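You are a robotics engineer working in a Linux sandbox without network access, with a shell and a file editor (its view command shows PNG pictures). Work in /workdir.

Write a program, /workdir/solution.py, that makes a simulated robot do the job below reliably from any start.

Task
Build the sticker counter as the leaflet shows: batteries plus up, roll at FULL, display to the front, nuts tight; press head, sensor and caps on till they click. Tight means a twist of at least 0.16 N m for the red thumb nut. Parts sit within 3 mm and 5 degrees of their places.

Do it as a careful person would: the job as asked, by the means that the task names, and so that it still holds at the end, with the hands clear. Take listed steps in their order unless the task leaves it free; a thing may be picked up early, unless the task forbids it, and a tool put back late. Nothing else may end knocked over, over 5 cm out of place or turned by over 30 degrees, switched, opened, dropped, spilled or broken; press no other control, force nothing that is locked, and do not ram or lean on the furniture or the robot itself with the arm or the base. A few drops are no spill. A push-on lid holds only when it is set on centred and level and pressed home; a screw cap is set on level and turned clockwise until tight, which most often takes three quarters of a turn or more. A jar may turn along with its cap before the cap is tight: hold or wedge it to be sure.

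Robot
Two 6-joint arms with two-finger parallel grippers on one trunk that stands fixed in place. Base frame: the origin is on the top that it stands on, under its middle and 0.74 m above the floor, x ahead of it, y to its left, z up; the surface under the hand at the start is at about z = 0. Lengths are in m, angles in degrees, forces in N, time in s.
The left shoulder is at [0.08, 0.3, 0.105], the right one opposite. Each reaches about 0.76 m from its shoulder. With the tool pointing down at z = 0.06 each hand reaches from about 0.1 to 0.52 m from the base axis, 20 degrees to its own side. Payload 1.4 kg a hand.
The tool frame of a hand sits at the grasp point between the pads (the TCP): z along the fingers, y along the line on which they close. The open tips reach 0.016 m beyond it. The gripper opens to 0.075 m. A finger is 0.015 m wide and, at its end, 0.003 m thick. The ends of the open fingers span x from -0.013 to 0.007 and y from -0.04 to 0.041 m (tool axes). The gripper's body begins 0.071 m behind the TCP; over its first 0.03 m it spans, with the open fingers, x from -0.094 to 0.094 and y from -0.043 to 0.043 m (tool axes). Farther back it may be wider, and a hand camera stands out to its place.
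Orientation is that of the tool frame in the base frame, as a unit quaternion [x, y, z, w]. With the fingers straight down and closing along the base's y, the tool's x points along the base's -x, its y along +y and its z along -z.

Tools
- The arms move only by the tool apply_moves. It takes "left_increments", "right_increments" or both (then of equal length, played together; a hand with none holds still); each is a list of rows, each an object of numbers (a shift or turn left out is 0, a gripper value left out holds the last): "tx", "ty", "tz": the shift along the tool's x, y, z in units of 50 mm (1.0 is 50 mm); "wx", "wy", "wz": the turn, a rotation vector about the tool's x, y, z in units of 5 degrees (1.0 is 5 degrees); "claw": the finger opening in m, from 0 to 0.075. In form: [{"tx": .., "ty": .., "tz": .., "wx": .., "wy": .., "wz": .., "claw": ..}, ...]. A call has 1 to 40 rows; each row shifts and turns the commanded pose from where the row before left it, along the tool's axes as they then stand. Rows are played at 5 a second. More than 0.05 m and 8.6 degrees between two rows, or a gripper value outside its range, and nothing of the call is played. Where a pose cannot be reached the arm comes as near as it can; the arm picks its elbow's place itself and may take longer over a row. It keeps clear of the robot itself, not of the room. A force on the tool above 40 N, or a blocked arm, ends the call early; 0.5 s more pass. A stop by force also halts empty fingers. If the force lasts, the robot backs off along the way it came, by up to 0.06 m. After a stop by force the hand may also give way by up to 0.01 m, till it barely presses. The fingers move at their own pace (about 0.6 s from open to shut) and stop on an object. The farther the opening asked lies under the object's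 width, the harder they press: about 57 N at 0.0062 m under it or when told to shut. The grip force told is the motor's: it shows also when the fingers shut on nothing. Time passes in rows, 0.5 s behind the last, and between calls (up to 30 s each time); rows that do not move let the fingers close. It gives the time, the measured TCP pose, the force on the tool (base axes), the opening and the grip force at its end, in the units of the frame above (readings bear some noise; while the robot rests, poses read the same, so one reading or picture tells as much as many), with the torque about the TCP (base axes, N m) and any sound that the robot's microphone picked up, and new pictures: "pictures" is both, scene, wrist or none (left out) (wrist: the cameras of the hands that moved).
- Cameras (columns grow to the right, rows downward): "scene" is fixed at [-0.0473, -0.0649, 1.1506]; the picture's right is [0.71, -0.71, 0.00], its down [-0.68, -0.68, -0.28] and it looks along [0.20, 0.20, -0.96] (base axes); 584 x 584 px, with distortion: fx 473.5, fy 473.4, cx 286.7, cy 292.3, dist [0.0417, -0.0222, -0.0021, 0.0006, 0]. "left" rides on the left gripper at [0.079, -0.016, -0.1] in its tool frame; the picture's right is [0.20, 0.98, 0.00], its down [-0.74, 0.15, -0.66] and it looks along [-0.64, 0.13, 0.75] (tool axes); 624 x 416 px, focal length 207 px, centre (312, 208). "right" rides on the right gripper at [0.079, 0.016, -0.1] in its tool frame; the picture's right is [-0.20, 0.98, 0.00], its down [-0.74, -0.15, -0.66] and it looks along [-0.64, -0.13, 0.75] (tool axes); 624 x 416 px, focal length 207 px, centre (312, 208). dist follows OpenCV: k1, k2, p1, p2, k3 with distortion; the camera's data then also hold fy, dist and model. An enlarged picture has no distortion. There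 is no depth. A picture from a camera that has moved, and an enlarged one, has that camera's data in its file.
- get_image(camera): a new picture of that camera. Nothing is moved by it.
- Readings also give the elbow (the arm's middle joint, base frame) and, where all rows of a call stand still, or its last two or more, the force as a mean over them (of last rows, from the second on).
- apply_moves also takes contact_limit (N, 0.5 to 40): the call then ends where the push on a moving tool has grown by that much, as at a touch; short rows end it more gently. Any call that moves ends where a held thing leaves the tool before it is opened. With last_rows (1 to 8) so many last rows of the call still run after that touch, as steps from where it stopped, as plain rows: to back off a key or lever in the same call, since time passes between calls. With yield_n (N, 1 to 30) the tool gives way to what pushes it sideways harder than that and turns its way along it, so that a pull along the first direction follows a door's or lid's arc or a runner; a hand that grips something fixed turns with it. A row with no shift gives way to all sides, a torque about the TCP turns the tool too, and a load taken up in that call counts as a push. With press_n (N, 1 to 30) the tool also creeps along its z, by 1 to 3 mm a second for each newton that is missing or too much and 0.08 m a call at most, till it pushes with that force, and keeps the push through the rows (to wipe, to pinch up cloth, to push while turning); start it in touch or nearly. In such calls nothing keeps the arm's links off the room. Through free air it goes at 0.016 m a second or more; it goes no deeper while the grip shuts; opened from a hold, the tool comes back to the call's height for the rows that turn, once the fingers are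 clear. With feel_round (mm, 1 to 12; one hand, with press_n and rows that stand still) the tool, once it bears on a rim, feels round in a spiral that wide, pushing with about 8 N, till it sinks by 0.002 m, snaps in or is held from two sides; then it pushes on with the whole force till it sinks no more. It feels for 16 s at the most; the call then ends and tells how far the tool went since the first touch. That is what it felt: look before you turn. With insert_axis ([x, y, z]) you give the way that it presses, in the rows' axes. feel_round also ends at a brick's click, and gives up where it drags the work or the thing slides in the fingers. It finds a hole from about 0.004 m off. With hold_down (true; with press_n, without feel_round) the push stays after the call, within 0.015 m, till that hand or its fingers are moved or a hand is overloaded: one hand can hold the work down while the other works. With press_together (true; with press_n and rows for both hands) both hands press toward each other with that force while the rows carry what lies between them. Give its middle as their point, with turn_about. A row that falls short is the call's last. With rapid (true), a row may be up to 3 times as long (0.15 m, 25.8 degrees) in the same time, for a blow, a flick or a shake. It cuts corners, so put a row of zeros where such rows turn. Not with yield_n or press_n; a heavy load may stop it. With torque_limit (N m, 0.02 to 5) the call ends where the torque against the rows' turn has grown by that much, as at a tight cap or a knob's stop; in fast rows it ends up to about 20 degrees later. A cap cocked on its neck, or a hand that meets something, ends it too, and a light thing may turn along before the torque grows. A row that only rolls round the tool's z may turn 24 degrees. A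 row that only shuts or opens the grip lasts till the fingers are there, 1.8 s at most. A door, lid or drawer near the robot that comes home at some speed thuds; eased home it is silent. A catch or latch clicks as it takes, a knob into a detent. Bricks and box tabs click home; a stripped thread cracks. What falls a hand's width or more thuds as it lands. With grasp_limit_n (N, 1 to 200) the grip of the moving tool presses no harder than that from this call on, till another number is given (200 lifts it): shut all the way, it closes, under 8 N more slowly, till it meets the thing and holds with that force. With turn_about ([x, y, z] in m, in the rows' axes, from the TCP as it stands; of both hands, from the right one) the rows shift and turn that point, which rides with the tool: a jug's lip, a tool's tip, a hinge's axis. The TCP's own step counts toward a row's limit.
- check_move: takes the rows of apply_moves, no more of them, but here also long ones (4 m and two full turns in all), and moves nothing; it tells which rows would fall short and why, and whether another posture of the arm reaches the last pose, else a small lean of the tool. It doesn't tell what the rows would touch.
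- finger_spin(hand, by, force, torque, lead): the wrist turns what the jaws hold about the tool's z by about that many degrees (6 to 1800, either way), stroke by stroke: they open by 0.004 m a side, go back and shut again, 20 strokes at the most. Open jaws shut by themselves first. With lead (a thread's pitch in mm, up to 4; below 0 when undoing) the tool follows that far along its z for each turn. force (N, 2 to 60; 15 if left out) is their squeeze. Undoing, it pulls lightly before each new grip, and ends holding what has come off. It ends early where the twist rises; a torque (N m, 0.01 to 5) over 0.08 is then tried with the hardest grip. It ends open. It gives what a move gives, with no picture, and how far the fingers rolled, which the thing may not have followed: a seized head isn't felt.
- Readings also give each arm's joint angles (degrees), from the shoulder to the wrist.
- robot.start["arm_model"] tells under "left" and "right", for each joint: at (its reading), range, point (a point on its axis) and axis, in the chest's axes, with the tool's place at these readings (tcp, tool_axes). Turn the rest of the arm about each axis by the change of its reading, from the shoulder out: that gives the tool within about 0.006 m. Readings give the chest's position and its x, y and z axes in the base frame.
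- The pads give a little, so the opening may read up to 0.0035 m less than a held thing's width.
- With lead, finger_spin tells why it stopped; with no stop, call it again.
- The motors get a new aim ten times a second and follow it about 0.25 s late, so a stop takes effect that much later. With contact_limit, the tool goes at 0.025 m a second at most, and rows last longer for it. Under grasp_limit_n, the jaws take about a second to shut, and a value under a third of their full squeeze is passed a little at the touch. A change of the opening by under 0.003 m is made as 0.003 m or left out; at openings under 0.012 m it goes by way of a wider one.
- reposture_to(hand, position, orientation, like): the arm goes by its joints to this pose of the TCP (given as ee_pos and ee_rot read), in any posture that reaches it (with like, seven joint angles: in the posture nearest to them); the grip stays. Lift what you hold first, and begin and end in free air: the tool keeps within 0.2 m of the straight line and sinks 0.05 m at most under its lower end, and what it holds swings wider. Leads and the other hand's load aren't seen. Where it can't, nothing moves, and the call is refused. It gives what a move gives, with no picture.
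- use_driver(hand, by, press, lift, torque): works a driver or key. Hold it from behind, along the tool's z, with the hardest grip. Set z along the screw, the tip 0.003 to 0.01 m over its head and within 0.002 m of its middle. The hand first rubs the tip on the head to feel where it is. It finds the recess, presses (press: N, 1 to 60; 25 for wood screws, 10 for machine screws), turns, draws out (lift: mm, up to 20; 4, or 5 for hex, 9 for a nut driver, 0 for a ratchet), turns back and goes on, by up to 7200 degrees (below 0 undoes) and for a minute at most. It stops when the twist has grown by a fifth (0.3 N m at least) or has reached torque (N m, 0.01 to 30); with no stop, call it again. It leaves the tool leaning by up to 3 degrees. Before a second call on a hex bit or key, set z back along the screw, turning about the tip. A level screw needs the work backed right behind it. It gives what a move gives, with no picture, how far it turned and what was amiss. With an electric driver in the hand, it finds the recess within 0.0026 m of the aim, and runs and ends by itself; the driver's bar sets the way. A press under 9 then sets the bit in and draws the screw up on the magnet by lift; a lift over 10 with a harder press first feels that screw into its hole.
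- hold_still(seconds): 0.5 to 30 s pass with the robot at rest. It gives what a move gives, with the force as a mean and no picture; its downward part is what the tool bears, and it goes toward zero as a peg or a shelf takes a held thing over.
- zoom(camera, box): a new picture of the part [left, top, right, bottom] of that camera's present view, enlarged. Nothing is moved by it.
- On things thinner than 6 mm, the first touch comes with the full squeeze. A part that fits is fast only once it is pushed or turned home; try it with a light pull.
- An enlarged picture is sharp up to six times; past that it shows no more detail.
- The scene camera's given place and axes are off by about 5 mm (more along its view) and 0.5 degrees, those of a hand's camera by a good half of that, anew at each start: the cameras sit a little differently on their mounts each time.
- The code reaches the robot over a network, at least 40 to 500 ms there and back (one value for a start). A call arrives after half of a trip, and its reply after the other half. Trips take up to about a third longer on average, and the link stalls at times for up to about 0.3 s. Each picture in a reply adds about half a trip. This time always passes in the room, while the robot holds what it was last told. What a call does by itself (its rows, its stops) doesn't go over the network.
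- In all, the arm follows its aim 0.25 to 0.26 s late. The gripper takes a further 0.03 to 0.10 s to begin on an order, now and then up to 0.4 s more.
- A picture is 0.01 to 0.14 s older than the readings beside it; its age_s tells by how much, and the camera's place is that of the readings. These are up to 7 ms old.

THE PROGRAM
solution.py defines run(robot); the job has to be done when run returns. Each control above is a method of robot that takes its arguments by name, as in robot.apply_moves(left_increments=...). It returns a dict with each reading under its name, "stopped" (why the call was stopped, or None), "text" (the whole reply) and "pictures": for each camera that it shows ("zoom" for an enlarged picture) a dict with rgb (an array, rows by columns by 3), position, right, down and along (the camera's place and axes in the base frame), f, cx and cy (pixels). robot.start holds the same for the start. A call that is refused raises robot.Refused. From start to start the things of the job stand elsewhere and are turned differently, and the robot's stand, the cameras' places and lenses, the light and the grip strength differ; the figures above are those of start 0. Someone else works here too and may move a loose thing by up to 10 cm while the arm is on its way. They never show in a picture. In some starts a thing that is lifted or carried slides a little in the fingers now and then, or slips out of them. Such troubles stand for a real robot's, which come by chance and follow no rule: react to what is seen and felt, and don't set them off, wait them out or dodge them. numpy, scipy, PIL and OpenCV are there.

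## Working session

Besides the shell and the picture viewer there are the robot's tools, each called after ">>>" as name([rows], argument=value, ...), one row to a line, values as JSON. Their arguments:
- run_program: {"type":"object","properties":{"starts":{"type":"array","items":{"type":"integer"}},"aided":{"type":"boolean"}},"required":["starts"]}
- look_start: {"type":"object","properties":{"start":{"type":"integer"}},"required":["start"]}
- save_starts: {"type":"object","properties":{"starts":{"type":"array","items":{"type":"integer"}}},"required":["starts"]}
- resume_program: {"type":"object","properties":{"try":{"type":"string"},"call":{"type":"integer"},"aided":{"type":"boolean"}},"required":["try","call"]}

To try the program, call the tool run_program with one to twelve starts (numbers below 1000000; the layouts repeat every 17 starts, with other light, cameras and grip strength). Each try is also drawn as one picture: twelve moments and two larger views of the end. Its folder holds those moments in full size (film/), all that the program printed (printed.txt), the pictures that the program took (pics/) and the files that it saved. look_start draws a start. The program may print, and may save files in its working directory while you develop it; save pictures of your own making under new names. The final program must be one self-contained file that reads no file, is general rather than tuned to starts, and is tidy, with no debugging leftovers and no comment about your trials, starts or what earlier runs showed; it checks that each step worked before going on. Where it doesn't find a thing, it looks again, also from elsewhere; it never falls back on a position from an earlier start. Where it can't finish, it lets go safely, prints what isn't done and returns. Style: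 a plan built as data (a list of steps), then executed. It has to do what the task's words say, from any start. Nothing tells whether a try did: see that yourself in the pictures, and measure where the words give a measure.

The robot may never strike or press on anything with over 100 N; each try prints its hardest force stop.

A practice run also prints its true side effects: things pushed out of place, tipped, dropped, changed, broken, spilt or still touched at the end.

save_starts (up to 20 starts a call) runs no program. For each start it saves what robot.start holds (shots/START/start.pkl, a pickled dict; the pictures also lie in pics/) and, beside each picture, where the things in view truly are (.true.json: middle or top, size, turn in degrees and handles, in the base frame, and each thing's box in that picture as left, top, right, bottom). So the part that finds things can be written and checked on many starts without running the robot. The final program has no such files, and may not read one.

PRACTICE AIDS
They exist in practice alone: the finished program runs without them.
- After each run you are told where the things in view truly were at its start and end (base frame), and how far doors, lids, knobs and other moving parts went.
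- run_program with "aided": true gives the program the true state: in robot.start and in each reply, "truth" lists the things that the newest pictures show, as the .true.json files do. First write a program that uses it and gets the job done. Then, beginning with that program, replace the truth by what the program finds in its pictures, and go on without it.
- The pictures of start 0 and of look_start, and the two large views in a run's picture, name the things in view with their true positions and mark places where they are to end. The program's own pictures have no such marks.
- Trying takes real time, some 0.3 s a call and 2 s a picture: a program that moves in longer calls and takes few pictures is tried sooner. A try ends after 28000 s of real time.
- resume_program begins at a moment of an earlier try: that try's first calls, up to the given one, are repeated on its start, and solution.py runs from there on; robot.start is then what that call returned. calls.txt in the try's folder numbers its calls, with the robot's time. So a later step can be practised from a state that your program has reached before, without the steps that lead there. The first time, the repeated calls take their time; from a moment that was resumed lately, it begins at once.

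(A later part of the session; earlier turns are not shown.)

```bash
cd /workdir; cat src/j_eyes.py src/h_world.py
```

```text
# ---------------------------------------------------------------- looking round

# Where the left hand looks from (x, y, z in m, heading and lean in degrees); the right one mirrors it.
LOOKS = [(0.26, 0.30, 0.16, 75, 0), (0.245, 0.31, 0.15, 110, 0), (0.30, 0.30, 0.155, 20, 0), (0.40, 0.29, 0.16, 15, 15),
         (0.38, 0.17, 0.155, -15, 15), (0.27, 0.24, 0.16, -35, 0), (0.26, 0.07, 0.16, -55, 8), (0.22, 0.20, 0.16, -95, 0)]
PARK = (0.22, 0.31, 0.17, 0, 10)
FIND_ORDER = ("platter", "flange", "roll", "head", "sensor", "nut", "battery", "core", "bush", "cap", "roller")
LIKELY, SURE = 0.33, 0.62  # scores of a part seen from afar
SHELVES = (0.02, 0.036, 0.073)  # where on the base a part can land: on the plate, a platter or a flange


def look_pose(arm, x, y, z, yaw, lean):
    k = SIDE[arm.side]
    return pose(tool_rot(k * yaw * DEG, lean * DEG), (x, k * y, z))


def display_evidence(head, view):
    """Above 0 if the view shows the head's display on its -y face, below 0 if on the other."""
    eye = put(inv(head.T), view.T[:3, 3])
    side = np.sign(eye[1])
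    tones = []
    for low, high in ((42, 54), (8, 28)):
        X = put(head.T, grid(np.linspace(-17, 17, 12), [15.5 * side], np.linspace(low, high, 5)) * MM)
        X = X[view.shows(X)]
        if len(X) < 25:
            return 0.0
        colour = np.log(view.sample(view.project(X)[None])[0] + 4)
        tones.append(np.median(colour[:, 1] - colour[:, 2]))
    sight = eye - [0, 0.0155 * side, 0.048]
    pixels = 0.02 * view.f / norm(sight) * abs(unit(sight)[1])
    note('   display', view.arm.side, side, '%.2f px %.0f' % (tones[0] - tones[1], pixels))
    return -side * np.clip((tones[0] - tones[1] - 0.1) / 0.08, -1, 1) * np.clip((pixels - 4) / 10, 0, 2)


class Eyes:
    """Moves the hands about and keeps the world up to date with what their cameras see."""

    def __init__(self, robot):
        self.arms = [Arm(robot, side) for side in SIDE]
        self.world = World()
        self.mistaken = []
        self.upset = False  # whether parts may have fallen over

    def travel(self, arm, goal, width=None):
        """Takes a hand to a pose; the other one first gets out of the way."""
        other = next(a for a in self.arms if a is not arm)
        for mover, idle, to, claw in ((other, arm, look_pose(other, *PARK), 0.0), (arm, other, goal, width)):
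            if mover is arm or norm(mover.T[:3, 3] - to[:3, 3]) > 0.03:
                joints = route(self.world, mover, to, claw or 0.0, [(IDLE_HAND, idle.T)])
                mover.way_in = to[:3, 3]
                if not mover.follow(joints, 0.025 if mover.load else 0.04, claw=claw):
                    raise Setback(f"the {mover.side} arm was stopped on its way")

    def picture(self, arm, around=None):
        view = arm.picture(around)
        view.white = table_colour(view, self.world.screens(), arm.white)
        return view

    def sweep(self):
        """Whole views of the empty hands from all the lookouts that are clear."""
        views = []
        for arm, look in itertools.product(self.arms, LOOKS):
            T = look_pose(arm, *look)
            if arm.load is None and can_stand(self.world, arm, T, 0.012):
                self.travel(arm, T, 0.0)
                views.append(self.picture(arm))
        return views

    def find_mounts(self):
        """Measures where each camera sits on its hand."""
        for arm in self.arms:
            best = (0, arm.kinematics.mount)
            for look in (LOOKS[2], LOOKS[5], LOOKS[0], LOOKS[7]):
                self.travel(arm, look_pose(arm, *look), 0.075)
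                view = arm.picture(put(arm.T, grid([0.0], [-0.056, 0.056], [-0.03, 0.025])))
                view.screens = []
                best = max(best, (fit_mount(arm.kinematics, view, arm.width), arm.kinematics.mount), key=lambda b: b[0])
                note('   mount', arm.side, '%.2f' % best[0], (arm.kinematics.mount - arm.kinematics.told_mount)[:3, 3] / MM)
                if best[0] > 0.8:
                    break
            arm.kinematics.mount = best[1]

    def calibrate(self, views):
        """Finds the base, and with it as the landmark how the arms' readings err."""
        guess = guess_base(views)
        near = [view for view in views if len(outline(BASE, guess, view).X) > 60]
        ways = [(T, [search_base(view, T) for view in near]) for T in (guess, guess @ upright(0, 0, 0, np.pi))]
        T, fits = max(ways, key=lambda way: sum(fit.support * fit.count for fit in way[1]))
        base = Thing("base", T)
        for _ in range(3):
            sightings = [sighting(view.arm.kinematics, view, base, fit, spread(0.1, 0.2))
                         for view, fit in zip(near, fits) if fit.support > 0.5 and fit.count > 50]
            if len({s.kinematics for s in sightings}) < 2:
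                raise Setback("the base was not seen with both hands")
            misses = adjust(sightings, 8)
            for view in views:
                view.T = view.arm.kinematics.camera(view)
            near, fits = views, [fit_edges(BASE, base.T, [view], spread(2, 10), (8, 4, 2, 1)) for view in views]
        note('   base', base.T[:2, 3] / MM, heading(base.T) / DEG, ''.join(s.kinematics.side[0] for s in sightings), misses.round())
        self.world.base = base
        for arm in self.arms:
            own = [view for view in views if view.arm is arm]
            arm.white = np.median([table_colour(view, self.world.screens()) for view in own], 0)
            for view in own:
                view.white = table_colour(view, self.world.screens(), arm.white)

    def survey(self):
        """Measures the arms and finds the base and the parts."""
        self.world = World()
        self.find_mounts()
        views = self.sweep()
        self.calibrate(views)
        self.world.learn(views)
        self.take_stock(views, FIND_ORDER, 10)

    def find_base(self):
        """Looks all round for a base that has been moved."""
        world, views = self.world, self.sweep()
        guess = guess_base(views)
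        fits = [fit_edges(world.assembly(), T, views, spread([0.3, 0.3, 4], [20, 20, 2]), (16, 8, 4, 2, 1))
                for T in (world.base.T, guess, guess @ upright(0, 0, 0, np.pi))]
        fit = max(fits, key=lambda fit: fit.support)
        note('   find base', [round(f.support, 2) for f in fits], fit.T[:3, 3] / MM, heading(fit.T) / DEG)
        if fit.support < 0.3:
            raise Setback("the base was not found")
        world.move_base(fit.T)
        world.learn(views)
        world.chart()

    def missing(self, kinds):
        return [kind for kind in kinds for _ in range(KINDS[kind].count - sum(p.kind == kind for p in self.world.parts))]

    def chance(self, kind, level):
        """A map of how likely a part that is not known yet rests at a level."""
        world = self.world
        chance = (reach_to(MAP) < 0.7) & (MAP[..., 0] > 0) & ~world.footprints(0.003, level + 0.004)
        chance = chance * (world.footprints(0.002, level - 0.002) if level else np.where(grown(~world.broad, 0.005), 1, 0.3))
        for place in (place for other, place in self.mistaken if other == kind):
            chance[norm(MAP[..., :2] - place[:2]) < 0.02] = 0
        return chance

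    def detect(self, kinds, views, newest, place=None):
        """Adds the missing parts that the newest views suggest, or that are near a place, if all the views bear it out."""
        world = self.world
        for kind in dict.fromkeys(self.missing(kinds)):
            guesses = [] if place is None else [appraise(kind, place, newest[-1:], world.screens(), 0.03, self.upset)]
            for level in (0.0, *SHELVES)[:4 if self.upset else 1]:
                chance = self.chance(kind, level)
                for tipped in (False, True)[:1 + (self.upset and kind not in DISCS)] if chance.any() else ():
                    count = 2 if self.upset else 3 * self.missing(kinds).count(kind) + 2
                    guesses += [appraise(kind, spot, views, world.screens(), tipped=tipped)
                                for spot in proposals(kind, newest, chance, count, level, tipped)]
            for guess in sorted(guesses, key=lambda guess: -guess.score):
                middle = middle_of(kind, guess.T)
                taken = any(distance_to(model, put(inv(T), middle)) < 0.002 for model, T in world.screens())
                if guess.score > LIKELY and kind in self.missing(kinds) and not taken:
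                    world.parts.append(Thing(kind, guess.T, guess.score * (0.5 if self.upset else 1)))
                    note('   found', kind, middle / MM, guess.T[:3, 2], '%.2f' % guess.score)
        world.chart()

    def look_at(self, place, radius, along=None):
        """A whole and an enlarged view of a place from near by; none if no hand gets there."""
        arm, T = viewpoint(self.world, self.arms, place, along)
        note('   look at', place / MM, arm and arm.side)
        if arm is None:
            return []
        self.travel(arm, T, 0.0)
        views = [self.picture(arm), self.picture(arm, place + radius * grid(*[[-0.8, 0.8]] * 3))]
        self.world.learn(views[:1])
        return views

    def inspect(self, part):
        """Takes a close look at a doubtful part, and forgets it if it isn't there."""
        middle = middle_of(part.kind, part.T)
        views = self.look_at(middle, max(part.radius, part.height / 3) + 0.035)
        place = np.r_[middle[:2], round(underside(part.kind, part.T), 3)]
        guess = appraise(part.kind, place, views[1:], self.world.screens([part]), 0.015, self.upset)
        note('   inspect', part.kind, middle / MM, '%.2f -> %.2f sup %.2f' % (part.score, *guess[:2]), (middle_of(part.kind, guess.T) - middle) / MM, guess.T[:3, 2])
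        for view in views[1:]: dev.show(view, [(part.model, guess.T)])
        if guess.score > 0.5 or (guess.score > 0.2 and guess.support > 0.5):
            part.T, part.score = guess.T, 1.0
        else:
            self.world.parts.remove(part)
            self.mistaken.append((part.kind, middle))
        return views

    def take_stock(self, views, kinds, looks):
        """Finds the parts of some kinds in the views and, if need be, by so many more looks at what is unexplained or unseen."""
        world, newest, place = self.world, views, None
        untried = (reach_to(MAP) < 0.66) & (reach_to(MAP) > 0.08) & (MAP[..., 0] > 0.02)
        self.mistaken = []
        world.chart()
        while looks >= 0:
            self.detect(kinds, views, newest, place)
            doubtful = [part for part in world.loose() if part.score < SURE]
            for part in doubtful:
                views = views + self.inspect(part)
            if not self.missing(kinds):
                break
            newest, place, looks = views, None, looks - (0.5 if doubtful else 1)
            if not doubtful and looks >= 0:
                newest = []
                while not newest and untried.any():
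                    unseen = (0.1 + (~world.bare & grown(world.bare, 0.025))) * (1.02 - world.seen) ** 2 * np.where(world.broad, 0.1, 1)
                    interest = (cv2.GaussianBlur(0.1 * unseen, (0, 0), 0.015 / CELL)
                                + cv2.GaussianBlur(np.float32(world.unexplained()), (0, 0), 0.005 / CELL) * (0.8 - reach_to(MAP)))
                    place = MAP[np.unravel_index((interest * untried).argmax(), interest.shape)]
                    untried &= norm(MAP - place) > 0.05
                    newest = self.look_at(place + 0.02 * UP, 0.07)
                views, looks = views + newest, looks if newest else -1
        world.chart()
        world.confirm()
        for head in world.loose("head") if "head" in kinds else ():
            self.find_display(head, views)
        return not self.missing(kinds)

    def search(self, kind, hint):
        """Looks for a part that has gone astray: round the place where it was last, then everywhere."""
        self.world.start_afresh()
        views = [view for along in (None, *np.eye(3)[:2]) if hint is not None
                 for view in self.look_at(hint * [1, 1, 0] + 0.02 * UP, 0.11, along)]
        if not (views and self.take_stock(views, [kind], 1)):
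            more, self.upset = self.sweep(), True
            self.world.learn(more)
            self.take_stock(views + more, [kind], 10)

    def find_display(self, head, views):
        """Turns the frame of a standing head so that its display is on the -y face."""
        if not stands(head.T):
            return
        evidence = sum(display_evidence(head, view) for view in views)
        if abs(evidence) < 1:
            evidence += sum(display_evidence(head, view) for view in self.look_at(put(head.T, UP * 0.04), 0.05, head.T[:3, 1]))
        if evidence < 0:
            head.T = head.T @ upright(0, 0, 0, np.pi)
        note('   head', head.T[:2, 3] / MM, heading(head.T) / DEG, 'evidence %.1f' % evidence)

# ---------------------------------------------------------------- what is known of the table

LEVELS = np.arange(0, 0.42, 0.01)
FAR = 0.04  # distances beyond this are all the same
OWN_GROUND = (MAP[..., 0] < 0.14) & (abs(MAP[..., 1]) < 0.42)


class Thing:
    """The base or a part.  While held it has a grip (its pose in the tool), once fitted a seat (on the base)."""

    def __init__(self, kind, T, score=1.0):
        self.kind, self.T, self.score = kind, T, score
        self.grip = self.stance = self.width = self.seat = None
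        self.clicked = False
        self.model = BASE if kind == "base" else KINDS[kind].model
        self.radius, self.height = (0.16, 0.1) if kind == "base" else (KINDS[kind].radius * MM, KINDS[kind].height * MM)

    def box(self, margin):
        """The corners of a box around it."""
        r = self.radius + margin
        return put(self.T, grid([-r, r], [-r, r], [0, self.height]))

    def points(self):
        """Points all over it, in its own frame."""
        ticks = np.linspace(-self.radius, self.radius, 3 + 2 * int(self.radius / 0.008))
        X = grid(ticks, ticks, np.linspace(0, self.height, 4))
        return X[distance_to(self.model, X) < 2 * MM]


def distance_to(model, X):
    return np.min([piece.distance(X) for piece in model if piece.planes is not None], 0)


class World:
    """The base and the parts, and maps of the table.

    bare: where it bears nothing but things of the kit; roof: how high anything else can reach;
    seen and empty: how well it was seen lately, and where nothing at all stood on it then.
    """

    def __init__(self):
        self.base, self.parts = None, []
        self.awkward = []  # poses of the tool in which a grasp failed
        self.bare = np.zeros(MAP.shape[:2], bool)
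        self.roof = np.full(self.bare.shape, LEVELS[-1], np.float32)
        self.broad = self.top = self.room = self.seen = self.empty = None
        self.start_afresh()

    def start_afresh(self):
        self.seen, self.empty = np.zeros(self.bare.shape, np.float32), np.zeros(self.bare.shape, bool)

    def things(self, but=()):
        return [t for t in [self.base, *self.parts] if t is not None and t.grip is None and t not in but]

    def screens(self, but=()):
        return [(t.model, t.T) for t in self.things(but)]

    def loose(self, kind=None):
        return [t for t in self.parts if t.seat is None and t.grip is None and kind in (None, t.kind)]

    def assembly(self):
        """The model of the base with all that is fitted to it."""
        return BASE + [Shifted(piece, part.seat[:3, 3]) for part in self.parts if part.seat is not None for piece in part.model]

    def move_base(self, T):
        self.base.T = upright(*T[:2, 3], 0, heading(T))
        for part in self.parts:
            if part.seat is not None:
                part.T = self.base.T @ part.seat

    def footprints(self, margin, z=0.003):
        """A map of where the known things are at the height z."""
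        X, taken = MAP + z * UP, np.zeros(self.bare.shape, bool)
        for thing in self.things():
            near = cv2.circle(np.uint8(0 * taken), np.ravel(cell_of(thing.T[:3, 3]))[::-1].tolist(),
                              int((thing.radius + thing.height + margin) / CELL), 1, -1) > 0
            taken[near] |= distance_to(thing.model, put(inv(thing.T), X[near])) < margin
        return taken

    def in_sight(self, eye):
        """Points of the table that are surely not hidden from an eye by anything but the kit."""
        X = square(0.25, 0.006) + eye * [1, 1, 0]
        sure = reach_to(X) < 0.39
        if self.top is not None:
            rays = X[:, None] + (eye - X)[:, None] * np.linspace(0, 0.6, 10)[:, None]
            sure |= (self.top[cell_of(rays)] <= rays[..., 2]).all(1) & opened(self.bare, 0.02)[cell_of(X)]
        return X[sure]

    def learn(self, views):
        """Notes where the views show bare table; the air that they see it through is empty."""
        for view in views:
            like, weight = level_maps(view, ground(view, self.in_sight(view.T[:3, 3])), 0)
            through = (cv2.blur(like, (3, 3)) > 0.6) & (weight > 0.03)
            self.bare, self.empty, self.seen = self.bare | through, self.empty | through, np.maximum(self.seen, weight)
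            through = cv2.erode(np.uint8(through), disc(CELL))
            foot = (view.T[1::-1, 3] - [MAP_Y[0], MAP_X[0]]) / CELL
            for z in LEVELS[LEVELS < 0.6 * view.T[2, 3]]:
                k = 1 - z / view.T[2, 3]
                free = cv2.warpAffine(through, np.c_[k * np.eye(2), (1 - k) * foot], self.bare.shape[::-1]) > 0
                self.roof[free] = np.minimum(self.roof[free], z)

    def chart(self):
        """Works out how far each point is from what is not of the kit.  Broad things may rise steeply away from the robot."""
        free = self.bare | self.footprints(0.012) | OWN_GROUND
        self.broad = fixtures(free)
        odd = opened(~(free | self.footprints(0.03)), 0.005)
        depth = np.zeros(odd.shape)
        for i in range(1, len(MAP_X)):
            depth[i] = self.broad[i] * (depth[i - 1] + CELL)
        self.top = np.minimum(self.roof, np.where(self.broad, 0.025 + 1.9 * depth, 0.065 * odd))
        sideways = [cv2.distanceTransform(np.uint8(self.top[::2, ::2] <= z), cv2.DIST_L2, 5).clip(0, 99) * 2 * CELL - CELL
                    for z in LEVELS]
        self.room = np.array([np.min([np.hypot(sideways[j].clip(0, FAR), max(LEVELS[k] - LEVELS[j] - 0.005, 0))
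                                      for j in range(max(k - 4, 0), k + 1)], 0) for k in range(len(LEVELS))], np.float32)

    def confirm(self):
        """Takes the ground under and behind the known things as bare."""
        self.bare |= self.footprints(0.012) | (self.footprints(0.03) & ~self.broad)

    def unexplained(self):
        """A map of where something stood lately that is neither a known thing nor a fixture."""
        stand = OWN_GROUND & ((MAP[..., 0] < 0.06) | (distance_to(STAND, MAP) < 0.015) | (reach_to(MAP) < 0.075))
        return opened(~(self.empty | self.broad | stand | self.footprints(0.012)) & (self.seen > 0.05), 0.003)

    def clearance(self, X, but=(), more=()):
        """How far the points X are from the room, the robot's stand, the things and more (model, pose) pairs."""
        shape, X = X.shape[:-1], X.reshape(-1, 3)
        if self.room is None:
            gap = np.minimum(X[:, 2] - 0.1, FAR)
        else:
            index = [X[:, 2] / LEVELS[1], (X[:, 0] - MAP_X[0]) / (2 * CELL), (X[:, 1] - MAP_Y[0]) / (2 * CELL)]
            gap = map_coordinates(self.room, index, order=1, mode="nearest").astype(float)
        for model, T in [(STAND, np.eye(4)), *self.screens(but), *more]:
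            solid = [piece for piece in model if piece.planes is not None]
            reach = max(norm(piece.centre) + np.linalg.norm(piece.half) + getattr(piece, "r", 0) for piece in solid)
            near = np.flatnonzero((abs(X[:, 0] - T[0, 3]) < reach + FAR) & (abs(X[:, 1] - T[1, 3]) < reach + FAR))
            near = near[X[near, 2] < T[2, 3] + reach + FAR]
            gap[near] = np.minimum(gap[near], distance_to(solid, put(inv(T), X[near])))
        return gap.reshape(shape)
```

```bash
cd /workdir; cat src/i_plan.py src/g_arm.py
```

```text
# ---------------------------------------------------------------- planning routes and grasps

PINCH = np.array([0, 0, 10 * MM])  # where in the tool a part's axis passes
LEANS = np.array([0, 5, 10, 15, 20, 27, 35, 41, 47, 53, 59, -7, -15, -25, -31, -35, -42]) * DEG
YAWS = np.arange(-180, 180, 15) * DEG


def arm_clearance(world, arm, q, X, but=(), more=(), low=0.0):
    """How near the wrist and the tool's points X come to anything in each posture q; the fingertips may go lower by low."""
    frames = arm.kinematics.frames(q)
    P = np.concatenate([put_each(frames[-1] @ arm.kinematics.turn, X), put_each(frames[3], WRIST)], -2)
    over_table = P[..., 2] + np.r_[low * (X[:, 2] > -0.03), np.zeros(len(WRIST))]
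    return np.minimum(np.minimum(world.clearance(P, but, more), over_table).min(-1), body_gap(arm.side, q))


def can_stand(world, arm, T, gap):
    q = arm.kinematics.joints_for(T)
    return joint_margin(q) > 0 and arm_clearance(world, arm, q, hand_points(0)) > gap


def ways_out(kinematics, q):
    """Postures by which an arm can leave the posture q: raised at the shoulder, or moved up and outward."""
    T = kinematics.pose_at(q)
    out = unit((T[:3, 3] - shoulder(kinematics.side)) * [1, 1, 0])
    moved = [kinematics.joints_for(shifted(T, up * UP + far * out)) for up, far in ((0.08, 0), (0.05, 0.07), (0.12, 0.1))]
    return [q - [0, by * DEG, 0, 0, 0, 0] for by in (0, 6, 12, 20, 30)] + [to if joint_margin(to) > 0 else q for to in moved]


def detours(kinematics, start, end):
    """Series of postures that an arm can pass between two, the plainest first."""
    leave, come = ways_out(kinematics, start), ways_out(kinematics, end)
    folded = np.r_[(start[0] + end[0]) / 2, np.array([-15, 105, 65, 0, 0]) * DEG]
    for middle in ([], [folded]):
        for a, b in ((0, 0), (1, 1), (2, 2), (0, 2), (2, 0), (3, 3), (1, 3), (3, 1), (4, 4), (5, 5), (6, 2), (2, 6), (6, 6), (7, 7)):
            yield [leave[a], *middle, come[b]]
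    dice = np.random.default_rng(0)
    for a, b in dice.integers(len(leave), size=(150, 2)):
        middle = leave[a] + dice.random(6) * (come[b] - leave[a]) + dice.normal(0, 10 * DEG, 6)
        if joint_margin(middle) > 0:
            yield [leave[a], middle, come[b]]


def route(world, arm, goal, width, more):
    """Joint angles that lead the hand and its load to the goal, clear of all things."""
    start, end = arm.kinematics.joints_for(arm.T), arm.kinematics.joints_for(goal)
    X = np.r_[hand_points(max(width, arm.width)), put(arm.load.grip, arm.load.points()) if arm.load else np.zeros((0, 3))]
    best = (np.inf, 1, None)
    for k, stops in enumerate(detours(arm.kinematics, start, end) if joint_margin(end) > 0 else ()):
        legs = [np.linspace(p, q, 1 + int(np.ceil(abs(q - p).max() / (2 * DEG))))[1:] for p, q in zip([start, *stops], [*stops, end])]
        joints = np.concatenate([[start], *legs])
        gone = np.r_[0, np.cumsum(norm(np.diff(forward(arm.side, joints)[:, :3, 3], axis=0)))]
        for stride in (5, 1):
            some = np.r_[0:len(joints) - 1:stride, -1]
            gap = arm_clearance(world, arm, joints[some], X, more=more)
            need = np.minimum(0.025, np.minimum(gap[0] + 0.2 * gone, gap[-1] + 0.2 * (gone[-1] - gone)) - 0.002)[some]
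            danger = max(min(gap[0], gap[-1], 0.005) - gap.min() - 0.002, 0)
            lack = (need - gap).max() + 0.1 * (danger > 0) + danger
            if lack >= best[0]:
                break
        else:
            best = (lack, danger, joints)
        if best[0] <= 0.0001 * k:
            break
    note('   route', k, 'short %.1f ends %.1f %.1f' % (best[0] / MM, gap[0] / MM, gap[-1] / MM))
    if best[1] > 0:
        world.awkward.append(goal)
        raise Setback("there is no clear way")
    return best[2]


def tool_at(kind, T, spin, lean):
    """The pose of the tool that holds a part at T; spin and lean are its heading and its lean as the part has them."""
    R, (across, along) = tool_rot(spin, lean), abs(np.array([np.sin(lean), np.cos(lean)]))
    height = min(GRASPS[kind].tip + 6 * along + 6.3 * across, KINDS[kind].height - 2 * across**2)
    tool = T @ pose(R, (height if np.cos(lean) > 0 else KINDS[kind].height - height) * MM * UP - R @ PINCH)
    return shifted(tool, max(underside(kind, T) + 2 * MM - put(tool, FINGERTIPS)[:, 2].min(), 0) * UP)


def stance_costs(world, arm, poses, rise, width, but):
    """The cost of working at each tool pose and on the way up from it; infinite where that can't be done."""
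    heights, X = np.linspace(0, rise, 2 + int(rise / 0.035)), hand_points(width)
    q = arm.kinematics.joints_for(np.stack([shifted(poses, height * UP) for height in heights], 1))
    margin, gap = joint_margin(q).min(1), np.zeros(len(poses))
    able = (margin > 2 * DEG) & (put_each(poses, X)[..., 2].min(1) > 0)
    if able.any():
        gap[able] = arm_clearance(world, arm, q[able], X, but, low=FAR).min(1)
    cost = (3 * ((0.014 - gap).clip(0) / 0.01) ** 2 + ((10 * DEG - margin).clip(0) / (7 * DEG)) ** 2
            + (q[:, 0, 4] / (35 * DEG)) ** 2 + (q[:, 0, 5] / (160 * DEG)) ** 2
            + sum(6 * np.exp(-(((poses - T)[:, :2] / [0.5, 0.5, 0.5, 0.03]) ** 2).sum((1, 2))) for T in world.awkward))
    return np.where(gap > 1.5 * MM, cost, np.inf)


def width_of(kind, face):
    widths = GRASPS[kind].widths
    return widths[face % len(widths)] * MM


def lift_of(kind, T):
    """How far the hand goes straight down to a part at T, and up again; from the base, the part has to clear the spindles."""
    if not stands(T):
        return 0.04 + underside(kind, T) / 2
    return max((KINDS[kind].height - GRASPS[kind].tip + 15) * MM, 0.035, (0.108 - T[2, 3]) * (T[2, 3] > 0.012))


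def slack_of(kind, T):
    """How far askew a part may be put down and still fall into the pose T."""
    half = half_size(kind)
    return min(0.6 * np.arctan2(half[1], half[2]), 20 * DEG) if abs(T[2, 2]) > 0.5 else 20 * DEG


# A way to hold a part at the pose rest: the arm's number, the face of the part that the hand heads for, its spin
# and its lean; slack: by how much the lean of the grip in which the part comes may differ.
STANCE = np.dtype([("cost", float), ("arm", int), ("face", int), ("spin", float), ("lean", float), ("slack", float), ("rest", float, (4, 4))])


def stances(world, arms, part, T, rise=None):
    """The good ways to hold a part that rests at T or, with a rise, is fitted there: the best for each arm, face and lean."""
    kind, up, found = part.kind, T[2, :3], []
    if kind in BOXES:
        choices = [(face, [face * np.pi / 2]) for face in range(4)]
    else:
        choices = [(0, YAWS)] if abs(up[2]) > 0.97 else [(0, [np.arctan2(up[1], up[0]) + turn]) for turn in (0, np.pi)]
    for face, spins in choices:
        ahead, across, _ = up @ rot(UP * spins[0])
        if abs(across) > 0.25:
            continue
        leans = LEANS if rise is None else LEANS[abs(LEANS) < 48 * DEG]
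        own_leans = wrap(leans - np.arctan2(ahead, up[2]))
        poses = np.array([tool_at(kind, T, spin, lean) for lean in own_leans for spin in spins])
        width = min(width_of(kind, face) + (PLAY if rise is None else RELEASE), 0.075)
        for a, arm in enumerate(arms):
            costs = stance_costs(world, arm, poses, rise or lift_of(kind, T), width, [part]).reshape(len(leans), -1)
            costs += (leans[:, None] / (50 * DEG if rise is None else 12 * DEG)) ** 2
            found += [(cost.min(), a, face, spins[cost.argmin()], lean, slack_of(kind, T) if rise is None else 0, T)
                      for cost, lean in zip(costs, own_leans) if np.isfinite(cost.min())]
    return np.array(found, STANCE).view(np.recarray)


def joined(lists):
    return np.concatenate([np.zeros(0, STANCE), *lists]).view(np.recarray)


Carry = namedtuple("Carry", "cost start end")


def best_carry(starts, ends):
    if not len(starts) or not len(ends):
        return Carry(np.inf, None, None)
    askew = abs(wrap(starts.lean[:, None] - ends.lean)) / (ends.slack + 2 * DEG)
    fits = (starts.arm[:, None] == ends.arm) & (starts.face[:, None] == ends.face) & (askew <= 1)
    cost = np.where(fits, starts.cost[:, None] + ends.cost + 3 * askew, np.inf)
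    i, j = np.unravel_index(cost.argmin(), cost.shape)
    return Carry(cost[i, j], starts[i], ends[j])


def free_spots(world, part, goal, count):
    """Roomy places on the table that the arm nearest to the part and the one nearest to its goal reach well."""
    X = grid(np.arange(0.1, 0.56, 0.01), np.arange(-0.6, 0.6, 0.01), [0.008])
    radius = part.radius if stands(part.T) else max(half_size(part.kind))
    around = X[:, None] + np.r_[circle(12) * (radius + 0.005), circle(6) * radius / 2]
    room = world.clearance(around, [part]).min(1)
    merit = np.where((room > 0.012) & world.bare[cell_of(around)].all(1), room, -np.inf)
    for end, easy in ((part.T, 0.42), (goal, 0.36)):
        out = norm((X - shoulder("left" if end[1, 3] > 0 else "right"))[:, :2])
        merit -= 0.25 * ((out - easy).clip(0) + (0.22 - out).clip(0)) + 0.01 * norm(X - end[:3, 3])
    for _ in range(count):
        spot = X[merit.argmax()]
        if np.isfinite(merit.max()):
            yield spot * [1, 1, 0]
        merit[norm(X - spot) < 0.05] = -np.inf


def halts(world, arms, part, goal, tipped):
    """The stances at places on the table where a part can be put down on its way: standing or, if tipped, lying too."""
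    poses = [T for k, spot in enumerate(free_spots(world, part, goal, 6))
             for T in rests(part.kind, spot, tipped and k < 2, 30) if T[2, 2] > -0.5]
    return [halt for halt in (stances(world, arms, part, T) for T in poses) if len(halt)]


def plan_carry(world, arms, part, goal, rise):
    """The first carry of the best series that takes a part to its goal, however it lies."""
    ways = [part.T]
    if part.kind in TUBES and not stands(part.T):
        ways.append(part.T @ pose(rot([np.pi, 0, 0]), part.height * UP))
    starts, last = joined(stances(world, arms, part, T) for T in ways), stances(world, arms, part, goal, rise)
    best = best_carry(starts, last)
    note('   direct %.1f' % best.cost, len(starts), len(last))
    for tipped in (False, True)[:1 + (not stands(part.T))]:
        if best.cost > (30 if tipped else 6) and len(starts) and len(last):
            stops, ends = halts(world, arms, part, goal, tipped), last
            for _ in range(1 + (not stands(part.T)) + tipped):
                onward = [halt.copy() for halt in stops]
                for halt in onward:
                    halt.cost += 3 + best_carry(halt, ends).cost
                ends = joined([last] + [halt[np.isfinite(halt.cost)] for halt in onward])
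            best = best_carry(starts, ends)
    if np.isinf(best.cost):
        raise Setback(f"no hand can bring the {part.kind} to its place")
    note('   chosen %.1f' % best.cost, *[f'{arms[s.arm].side} f{s.face} {s.spin / DEG:.0f} {s.lean / DEG:.0f}' for s in best[1:]], best.end.rest[:3, 3] / MM, best.end.rest[:3, 2])
    return best


def plan_unload(world, arms, arm):
    """The stance in which a held part is best put down, which may be where it was picked up."""
    part, origin = arm.load, arm.load.stance.rest
    back = [stances(world, arms, part, origin)] if underside(part.kind, origin) < 0.01 and world.bare[cell_of(origin[:3, 3])] else []
    held = joined([[part.stance]])
    held.lean = np.arctan2(-part.grip[0, 2], -part.grip[2, 2])
    for tipped in (False, True):
        ends = joined(back + halts(world, arms, part, world.base.T, tipped))
        ends.cost += 15 * norm(ends.rest[:, :2, 3] - arm.T[:2, 3])
        best = best_carry(held, ends)
        if np.isfinite(best.cost):
            return best.end
    raise Setback(f"there is no place to put the {part.kind} down")


def plan_strokes(world, arms, nut, T):
    """The arm and the lean that turn a nut at T farthest in one go, and the headings on the way, clockwise."""
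    runs = []
    for arm, lean in itertools.product(arms, LEANS[:8]):
        out = T[:3, 3] - shoulder(arm.side)
        yaws = np.arctan2(out[1], out[0]) - heading(T) + np.arange(112, -113, -8) * DEG
        poses = np.array([tool_at("nut", T, yaw, lean) for yaw in yaws])
        able = stance_costs(world, arm, poses, 0.03, width_of("nut", 0) + RELEASE, [nut]) < 6
        runs += [(arm, lean, yaws[list(run)]) for ok, run in itertools.groupby(range(len(yaws)), lambda k: able[k]) if ok]
    runs = [run for run in runs if len(run[2]) > 4]
    if not runs:
        raise Setback("no hand can turn the nut")
    return max(runs, key=lambda run: np.ptp(run[2]) * (1 - run[1]))


def viewpoint(world, arms, place, along=None):
    """An arm and a tool pose that give a good look at a place, if asked along a given direction or against it."""
    best = (np.inf, None, None)
    choices = grid(YAWS, np.array([0, 15, 30]) * DEG, [-0.03, 0.03, 0.09, 0.16], [0.11, 0.15])
    poses = np.array([pose(tool_rot(yaw, lean), place * [1, 1, 0] + rot(UP * yaw) @ [-back, 0, z]) for yaw, lean, back, z in choices])
    for arm in (arm for arm in arms if arm.load is None):
        eyes = poses @ arm.kinematics.mount
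        sight = place - eyes[:, :3, 3]
        cost = norm(sight) / 0.04 + (sight[:, :2] ** 2).sum(1) / sight[:, 2] ** 2
        if along is not None:
            cost += 12 * (1 - abs(unit(sight) @ along))
        in_tool = np.einsum("hij,hi->hj", poses[:, :3, :3], place - poses[:, :3, 3])
        in_eye = put(inv(arm.kinematics.mount), in_tool)
        shown = arm.lens.inside(arm.lens.pixels(in_eye), 45) & (in_eye[:, 1] < 0.02 * in_eye[:, 2])
        shown &= joint_margin(arm.kinematics.joints_for(poses)) > 4 * DEG
        for k in sorted(np.flatnonzero(shown), key=lambda k: cost[k])[:40]:
            ray = place + np.linspace(0.04, 0.12, 9)[:, None] * -unit(sight[k])
            total = cost[k] + 4 * (world.clearance(ray).min() < 0.003)
            if total < best[0] and can_stand(world, arm, poses[k], 0.025):
                best = (total, arm, poses[k])
    return best[1:]

# ---------------------------------------------------------------- the arms

ROW_NAMES = ("wx", "wy", "wz", "tx", "ty", "tz")
ROW_UNITS = np.repeat([5 * DEG, 50 * MM], 3)
STIFFNESS = 2300.0  # N/m, of the arm against a push from below
PLAY = 18 * MM      # how much wider than a part the fingers come to it
RELEASE = 10 * MM   # and how much wider they leave it


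class Setback(Exception):
    """A step did not go as meant."""


class BaseMoved(Setback):
    """The base is not seen where it stood."""


def line(start, end, step):
    """Poses from start to end that lie at most step (and 7 degrees) apart."""
    turn, shift = untwist(inv(start) @ end)[:3], end[:3, 3] - start[:3, 3]
    n = int(max(norm(shift) / step, norm(turn) / (7 * DEG))) + 1
    return [shifted(start @ pose(rot(turn * k / n)), shift * k / n) for k in range(1, n + 1)]


class Arm:
    """An arm with its gripper and camera.  It reads and aims in its own measure; all else is true."""

    def __init__(self, robot, side):
        self.robot, self.side, self.load, self.sounds = robot, side, None, ""
        self.take(robot.start)
        self.aim = self.read
        self.shut, self.way_in = False, self.read[:3, 3]
        self.lens, self.white = View(robot.start["pictures"][side]), None
        self.kinematics = Kinematics(side, inv(self.read) @ self.lens.T)

    def call(self, control, **arguments):
        try:
            reply = getattr(self.robot, control)(**arguments)
        except self.robot.Refused as refusal:
            raise Setback(f"the robot refused: {refusal}") from None
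        self.sounds += reply.get("heard") or ""
        if reply.get('heard'): note('    heard', reply['heard'])
        return reply

    def take(self, reply):
        side = self.side
        self.read = pose(Rotation.from_quat(reply[f"{side}_ee_rot"]).as_matrix(), reply[f"{side}_ee_pos"])
        self.width, self.force = reply[f"{side}_width"], np.array(reply[f"{side}_ft_force"])
        self.stopped = reply.get("stopped") or ""

    def holds(self):
        return self.load is not None and abs(self.width - self.load.width) < 4 * MM and "left the tool" not in self.stopped

    @property
    def T(self):
        return self.kinematics.true(self.read)

    def aim_for(self, T):
        return forward(self.side, self.kinematics.joints_for(T))

    def play(self, aims, claw=None, rest=0, **options):
        """Moves through the aims and then rests for some rows; tells whether it got through."""
        steps = [untwist(inv(a) @ b) for a, b in zip([self.aim, *aims], aims)] + [np.zeros(6)] * rest
        if not np.isfinite(steps).all():
            raise Setback("a pose is out of reach")
        rows = [dict(zip(ROW_NAMES, (step / ROW_UNITS).tolist())) for step in steps]
        if claw is not None:
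            rows[0]["claw"], self.shut = float(np.clip(claw, 0, 0.075)), claw <= 0
        for k in range(0, len(rows), 40):
            self.take(self.call("apply_moves", **{f"{self.side}_increments": rows[k:k + 40]}, **options))
            if self.stopped:
                break
        start, self.aim = self.aim, [self.aim, *aims][-1]
        if "row's line" in self.stopped:
            way = unit((self.aim - start)[:3, 3])
            self.aim = shifted(self.aim, way * (way @ (self.read - self.aim)[:3, 3]))
        elif self.stopped or "press_n" in options:
            self.aim = shifted(self.read, -UP * self.force[2] / STIFFNESS)
            note('   ', self.side, {k: v for k, v in options.items() if k != 'insert_axis'}, self.stopped, 'F', self.force)
        if self.load is not None and not self.holds():
            raise Setback(f"the {self.load.kind} slipped out of the fingers")
        return not self.stopped

    def follow(self, joints, step, **options):
        """Moves freely through a close run of joint angles."""
        aims, poses = [self.aim], forward(self.side, joints)
        for T, after in itertools.zip_longest(poses, poses[1:]):
            if after is None or len(line(aims[-1], after, step)) > 1:
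                aims += line(aims[-1], T, step)
        done = self.play(aims[1:], **options)
        self.recentre()
        return done

    def recentre(self):
        """In free air the hand rests near its aim; that keeps track of the aim."""
        lag = untwist(inv(self.aim) @ self.read)
        self.aim = self.aim @ twist(lag * (1 if norm(lag[3:]) > 4 * MM else 0.3))

    def move(self, goal, step=0.012, **options):
        """Moves along a straight line."""
        done = self.play([self.aim_for(T) for T in line(self.kinematics.true(self.aim), goal, step)], **options)
        if done:
            self.recentre()
        return done

    def shift(self, by, step=0.012, **options):
        """Moves on from the present aim."""
        start = self.kinematics.true(self.aim)
        return self.play([self.aim_for(T) for T in line(start, shifted(start, by), step)], **options)

    def settle(self, place, within, tries=6):
        """Nudges the hand against the joints' friction till it stands at place."""
        gain, last = 0.8, np.zeros(3)
        for _ in range(tries):
            miss = (place - self.T[:3, 3]) * [1, 1, 0.4]
            if norm(miss) < within:
                break
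            gain *= 0.5 if miss @ last < -0.5 * last @ last else 1
            self.shift(gain * miss)
            last = miss
        note('   settled', _, (place - self.T[:3, 3]) / MM, 'bias', (self.aim - self.read)[:3, 3] / MM)

    def press(self, force, rows=8, **options):
        """Pushes straight down."""
        down = self.aim_for(shifted(self.T, -0.01 * UP))[:3, 3] - self.read[:3, 3]
        self.play([], rest=rows, press_n=force, insert_axis=(unit(down) @ self.aim[:3, :3]).tolist(), **options)

    def rub(self, place, radius):
        """Circles round a place, bearing lightly on what the hand stands on, and ends with no push to the side."""
        centre = shifted(self.kinematics.true(self.aim), (place - self.T[:3, 3]) * [1, 1, 0] - 1.5 * MM * UP)
        self.play([self.aim_for(shifted(centre, radius * way)) for way in circle(10)[np.arange(11) % 10]])
        self.shift((self.read - self.aim)[:3, 3] * [1, 1, 0])

    def ease(self):
        """Takes the push off what the hand stands on."""
        for _ in range(3):
            if self.force[2] > 3:
                self.shift(UP * (self.force[2] - 1) / STIFFNESS)

    def grip(self, width, **options):
        self.play([], claw=width, rest=3, **options)

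    def back_out(self):
        """Goes straight up to the height at which the hand came in, letting go of all but its load."""
        if not self.holds():
            width, self.load = max(self.width, self.load.width if self.load else 0), None
            if self.shut:
                self.grip(width + RELEASE)
        way = self.way_in - self.T[:3, 3]
        if norm(way[:2]) < 0.04 and way[2] > 3 * MM:
            self.shift(way[2] * UP, 0.005, contact_limit=15)
            self.recentre()

    def picture(self, around=None):
        """A view of the hand's camera: the whole one, or one enlarged around some points."""
        if around is None:
            reply = self.call("get_image", camera=self.side)
        else:
            uv, whole = self.lens.pixels(put(inv(self.T @ self.kinematics.mount), around)), self.lens.size
            size = whole * np.clip((np.ptp(uv, axis=0) / whole).max(), 1 / 6, 0.95)
            corner = np.clip((uv.min(0) + uv.max(0) - size) / 2, 0, whole - size)
            reply = self.call("zoom", camera=self.side, box=np.r_[corner, corner + size].astype(int).tolist())
        view = View(next(iter(reply["pictures"].values())))
        view.arm, view.read, view.T = self, self.read, self.T @ self.kinematics.mount
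        view.screens, view.enlarged = [(hand_screen(self.width), inv(self.kinematics.mount))], around is not None
        return view
```

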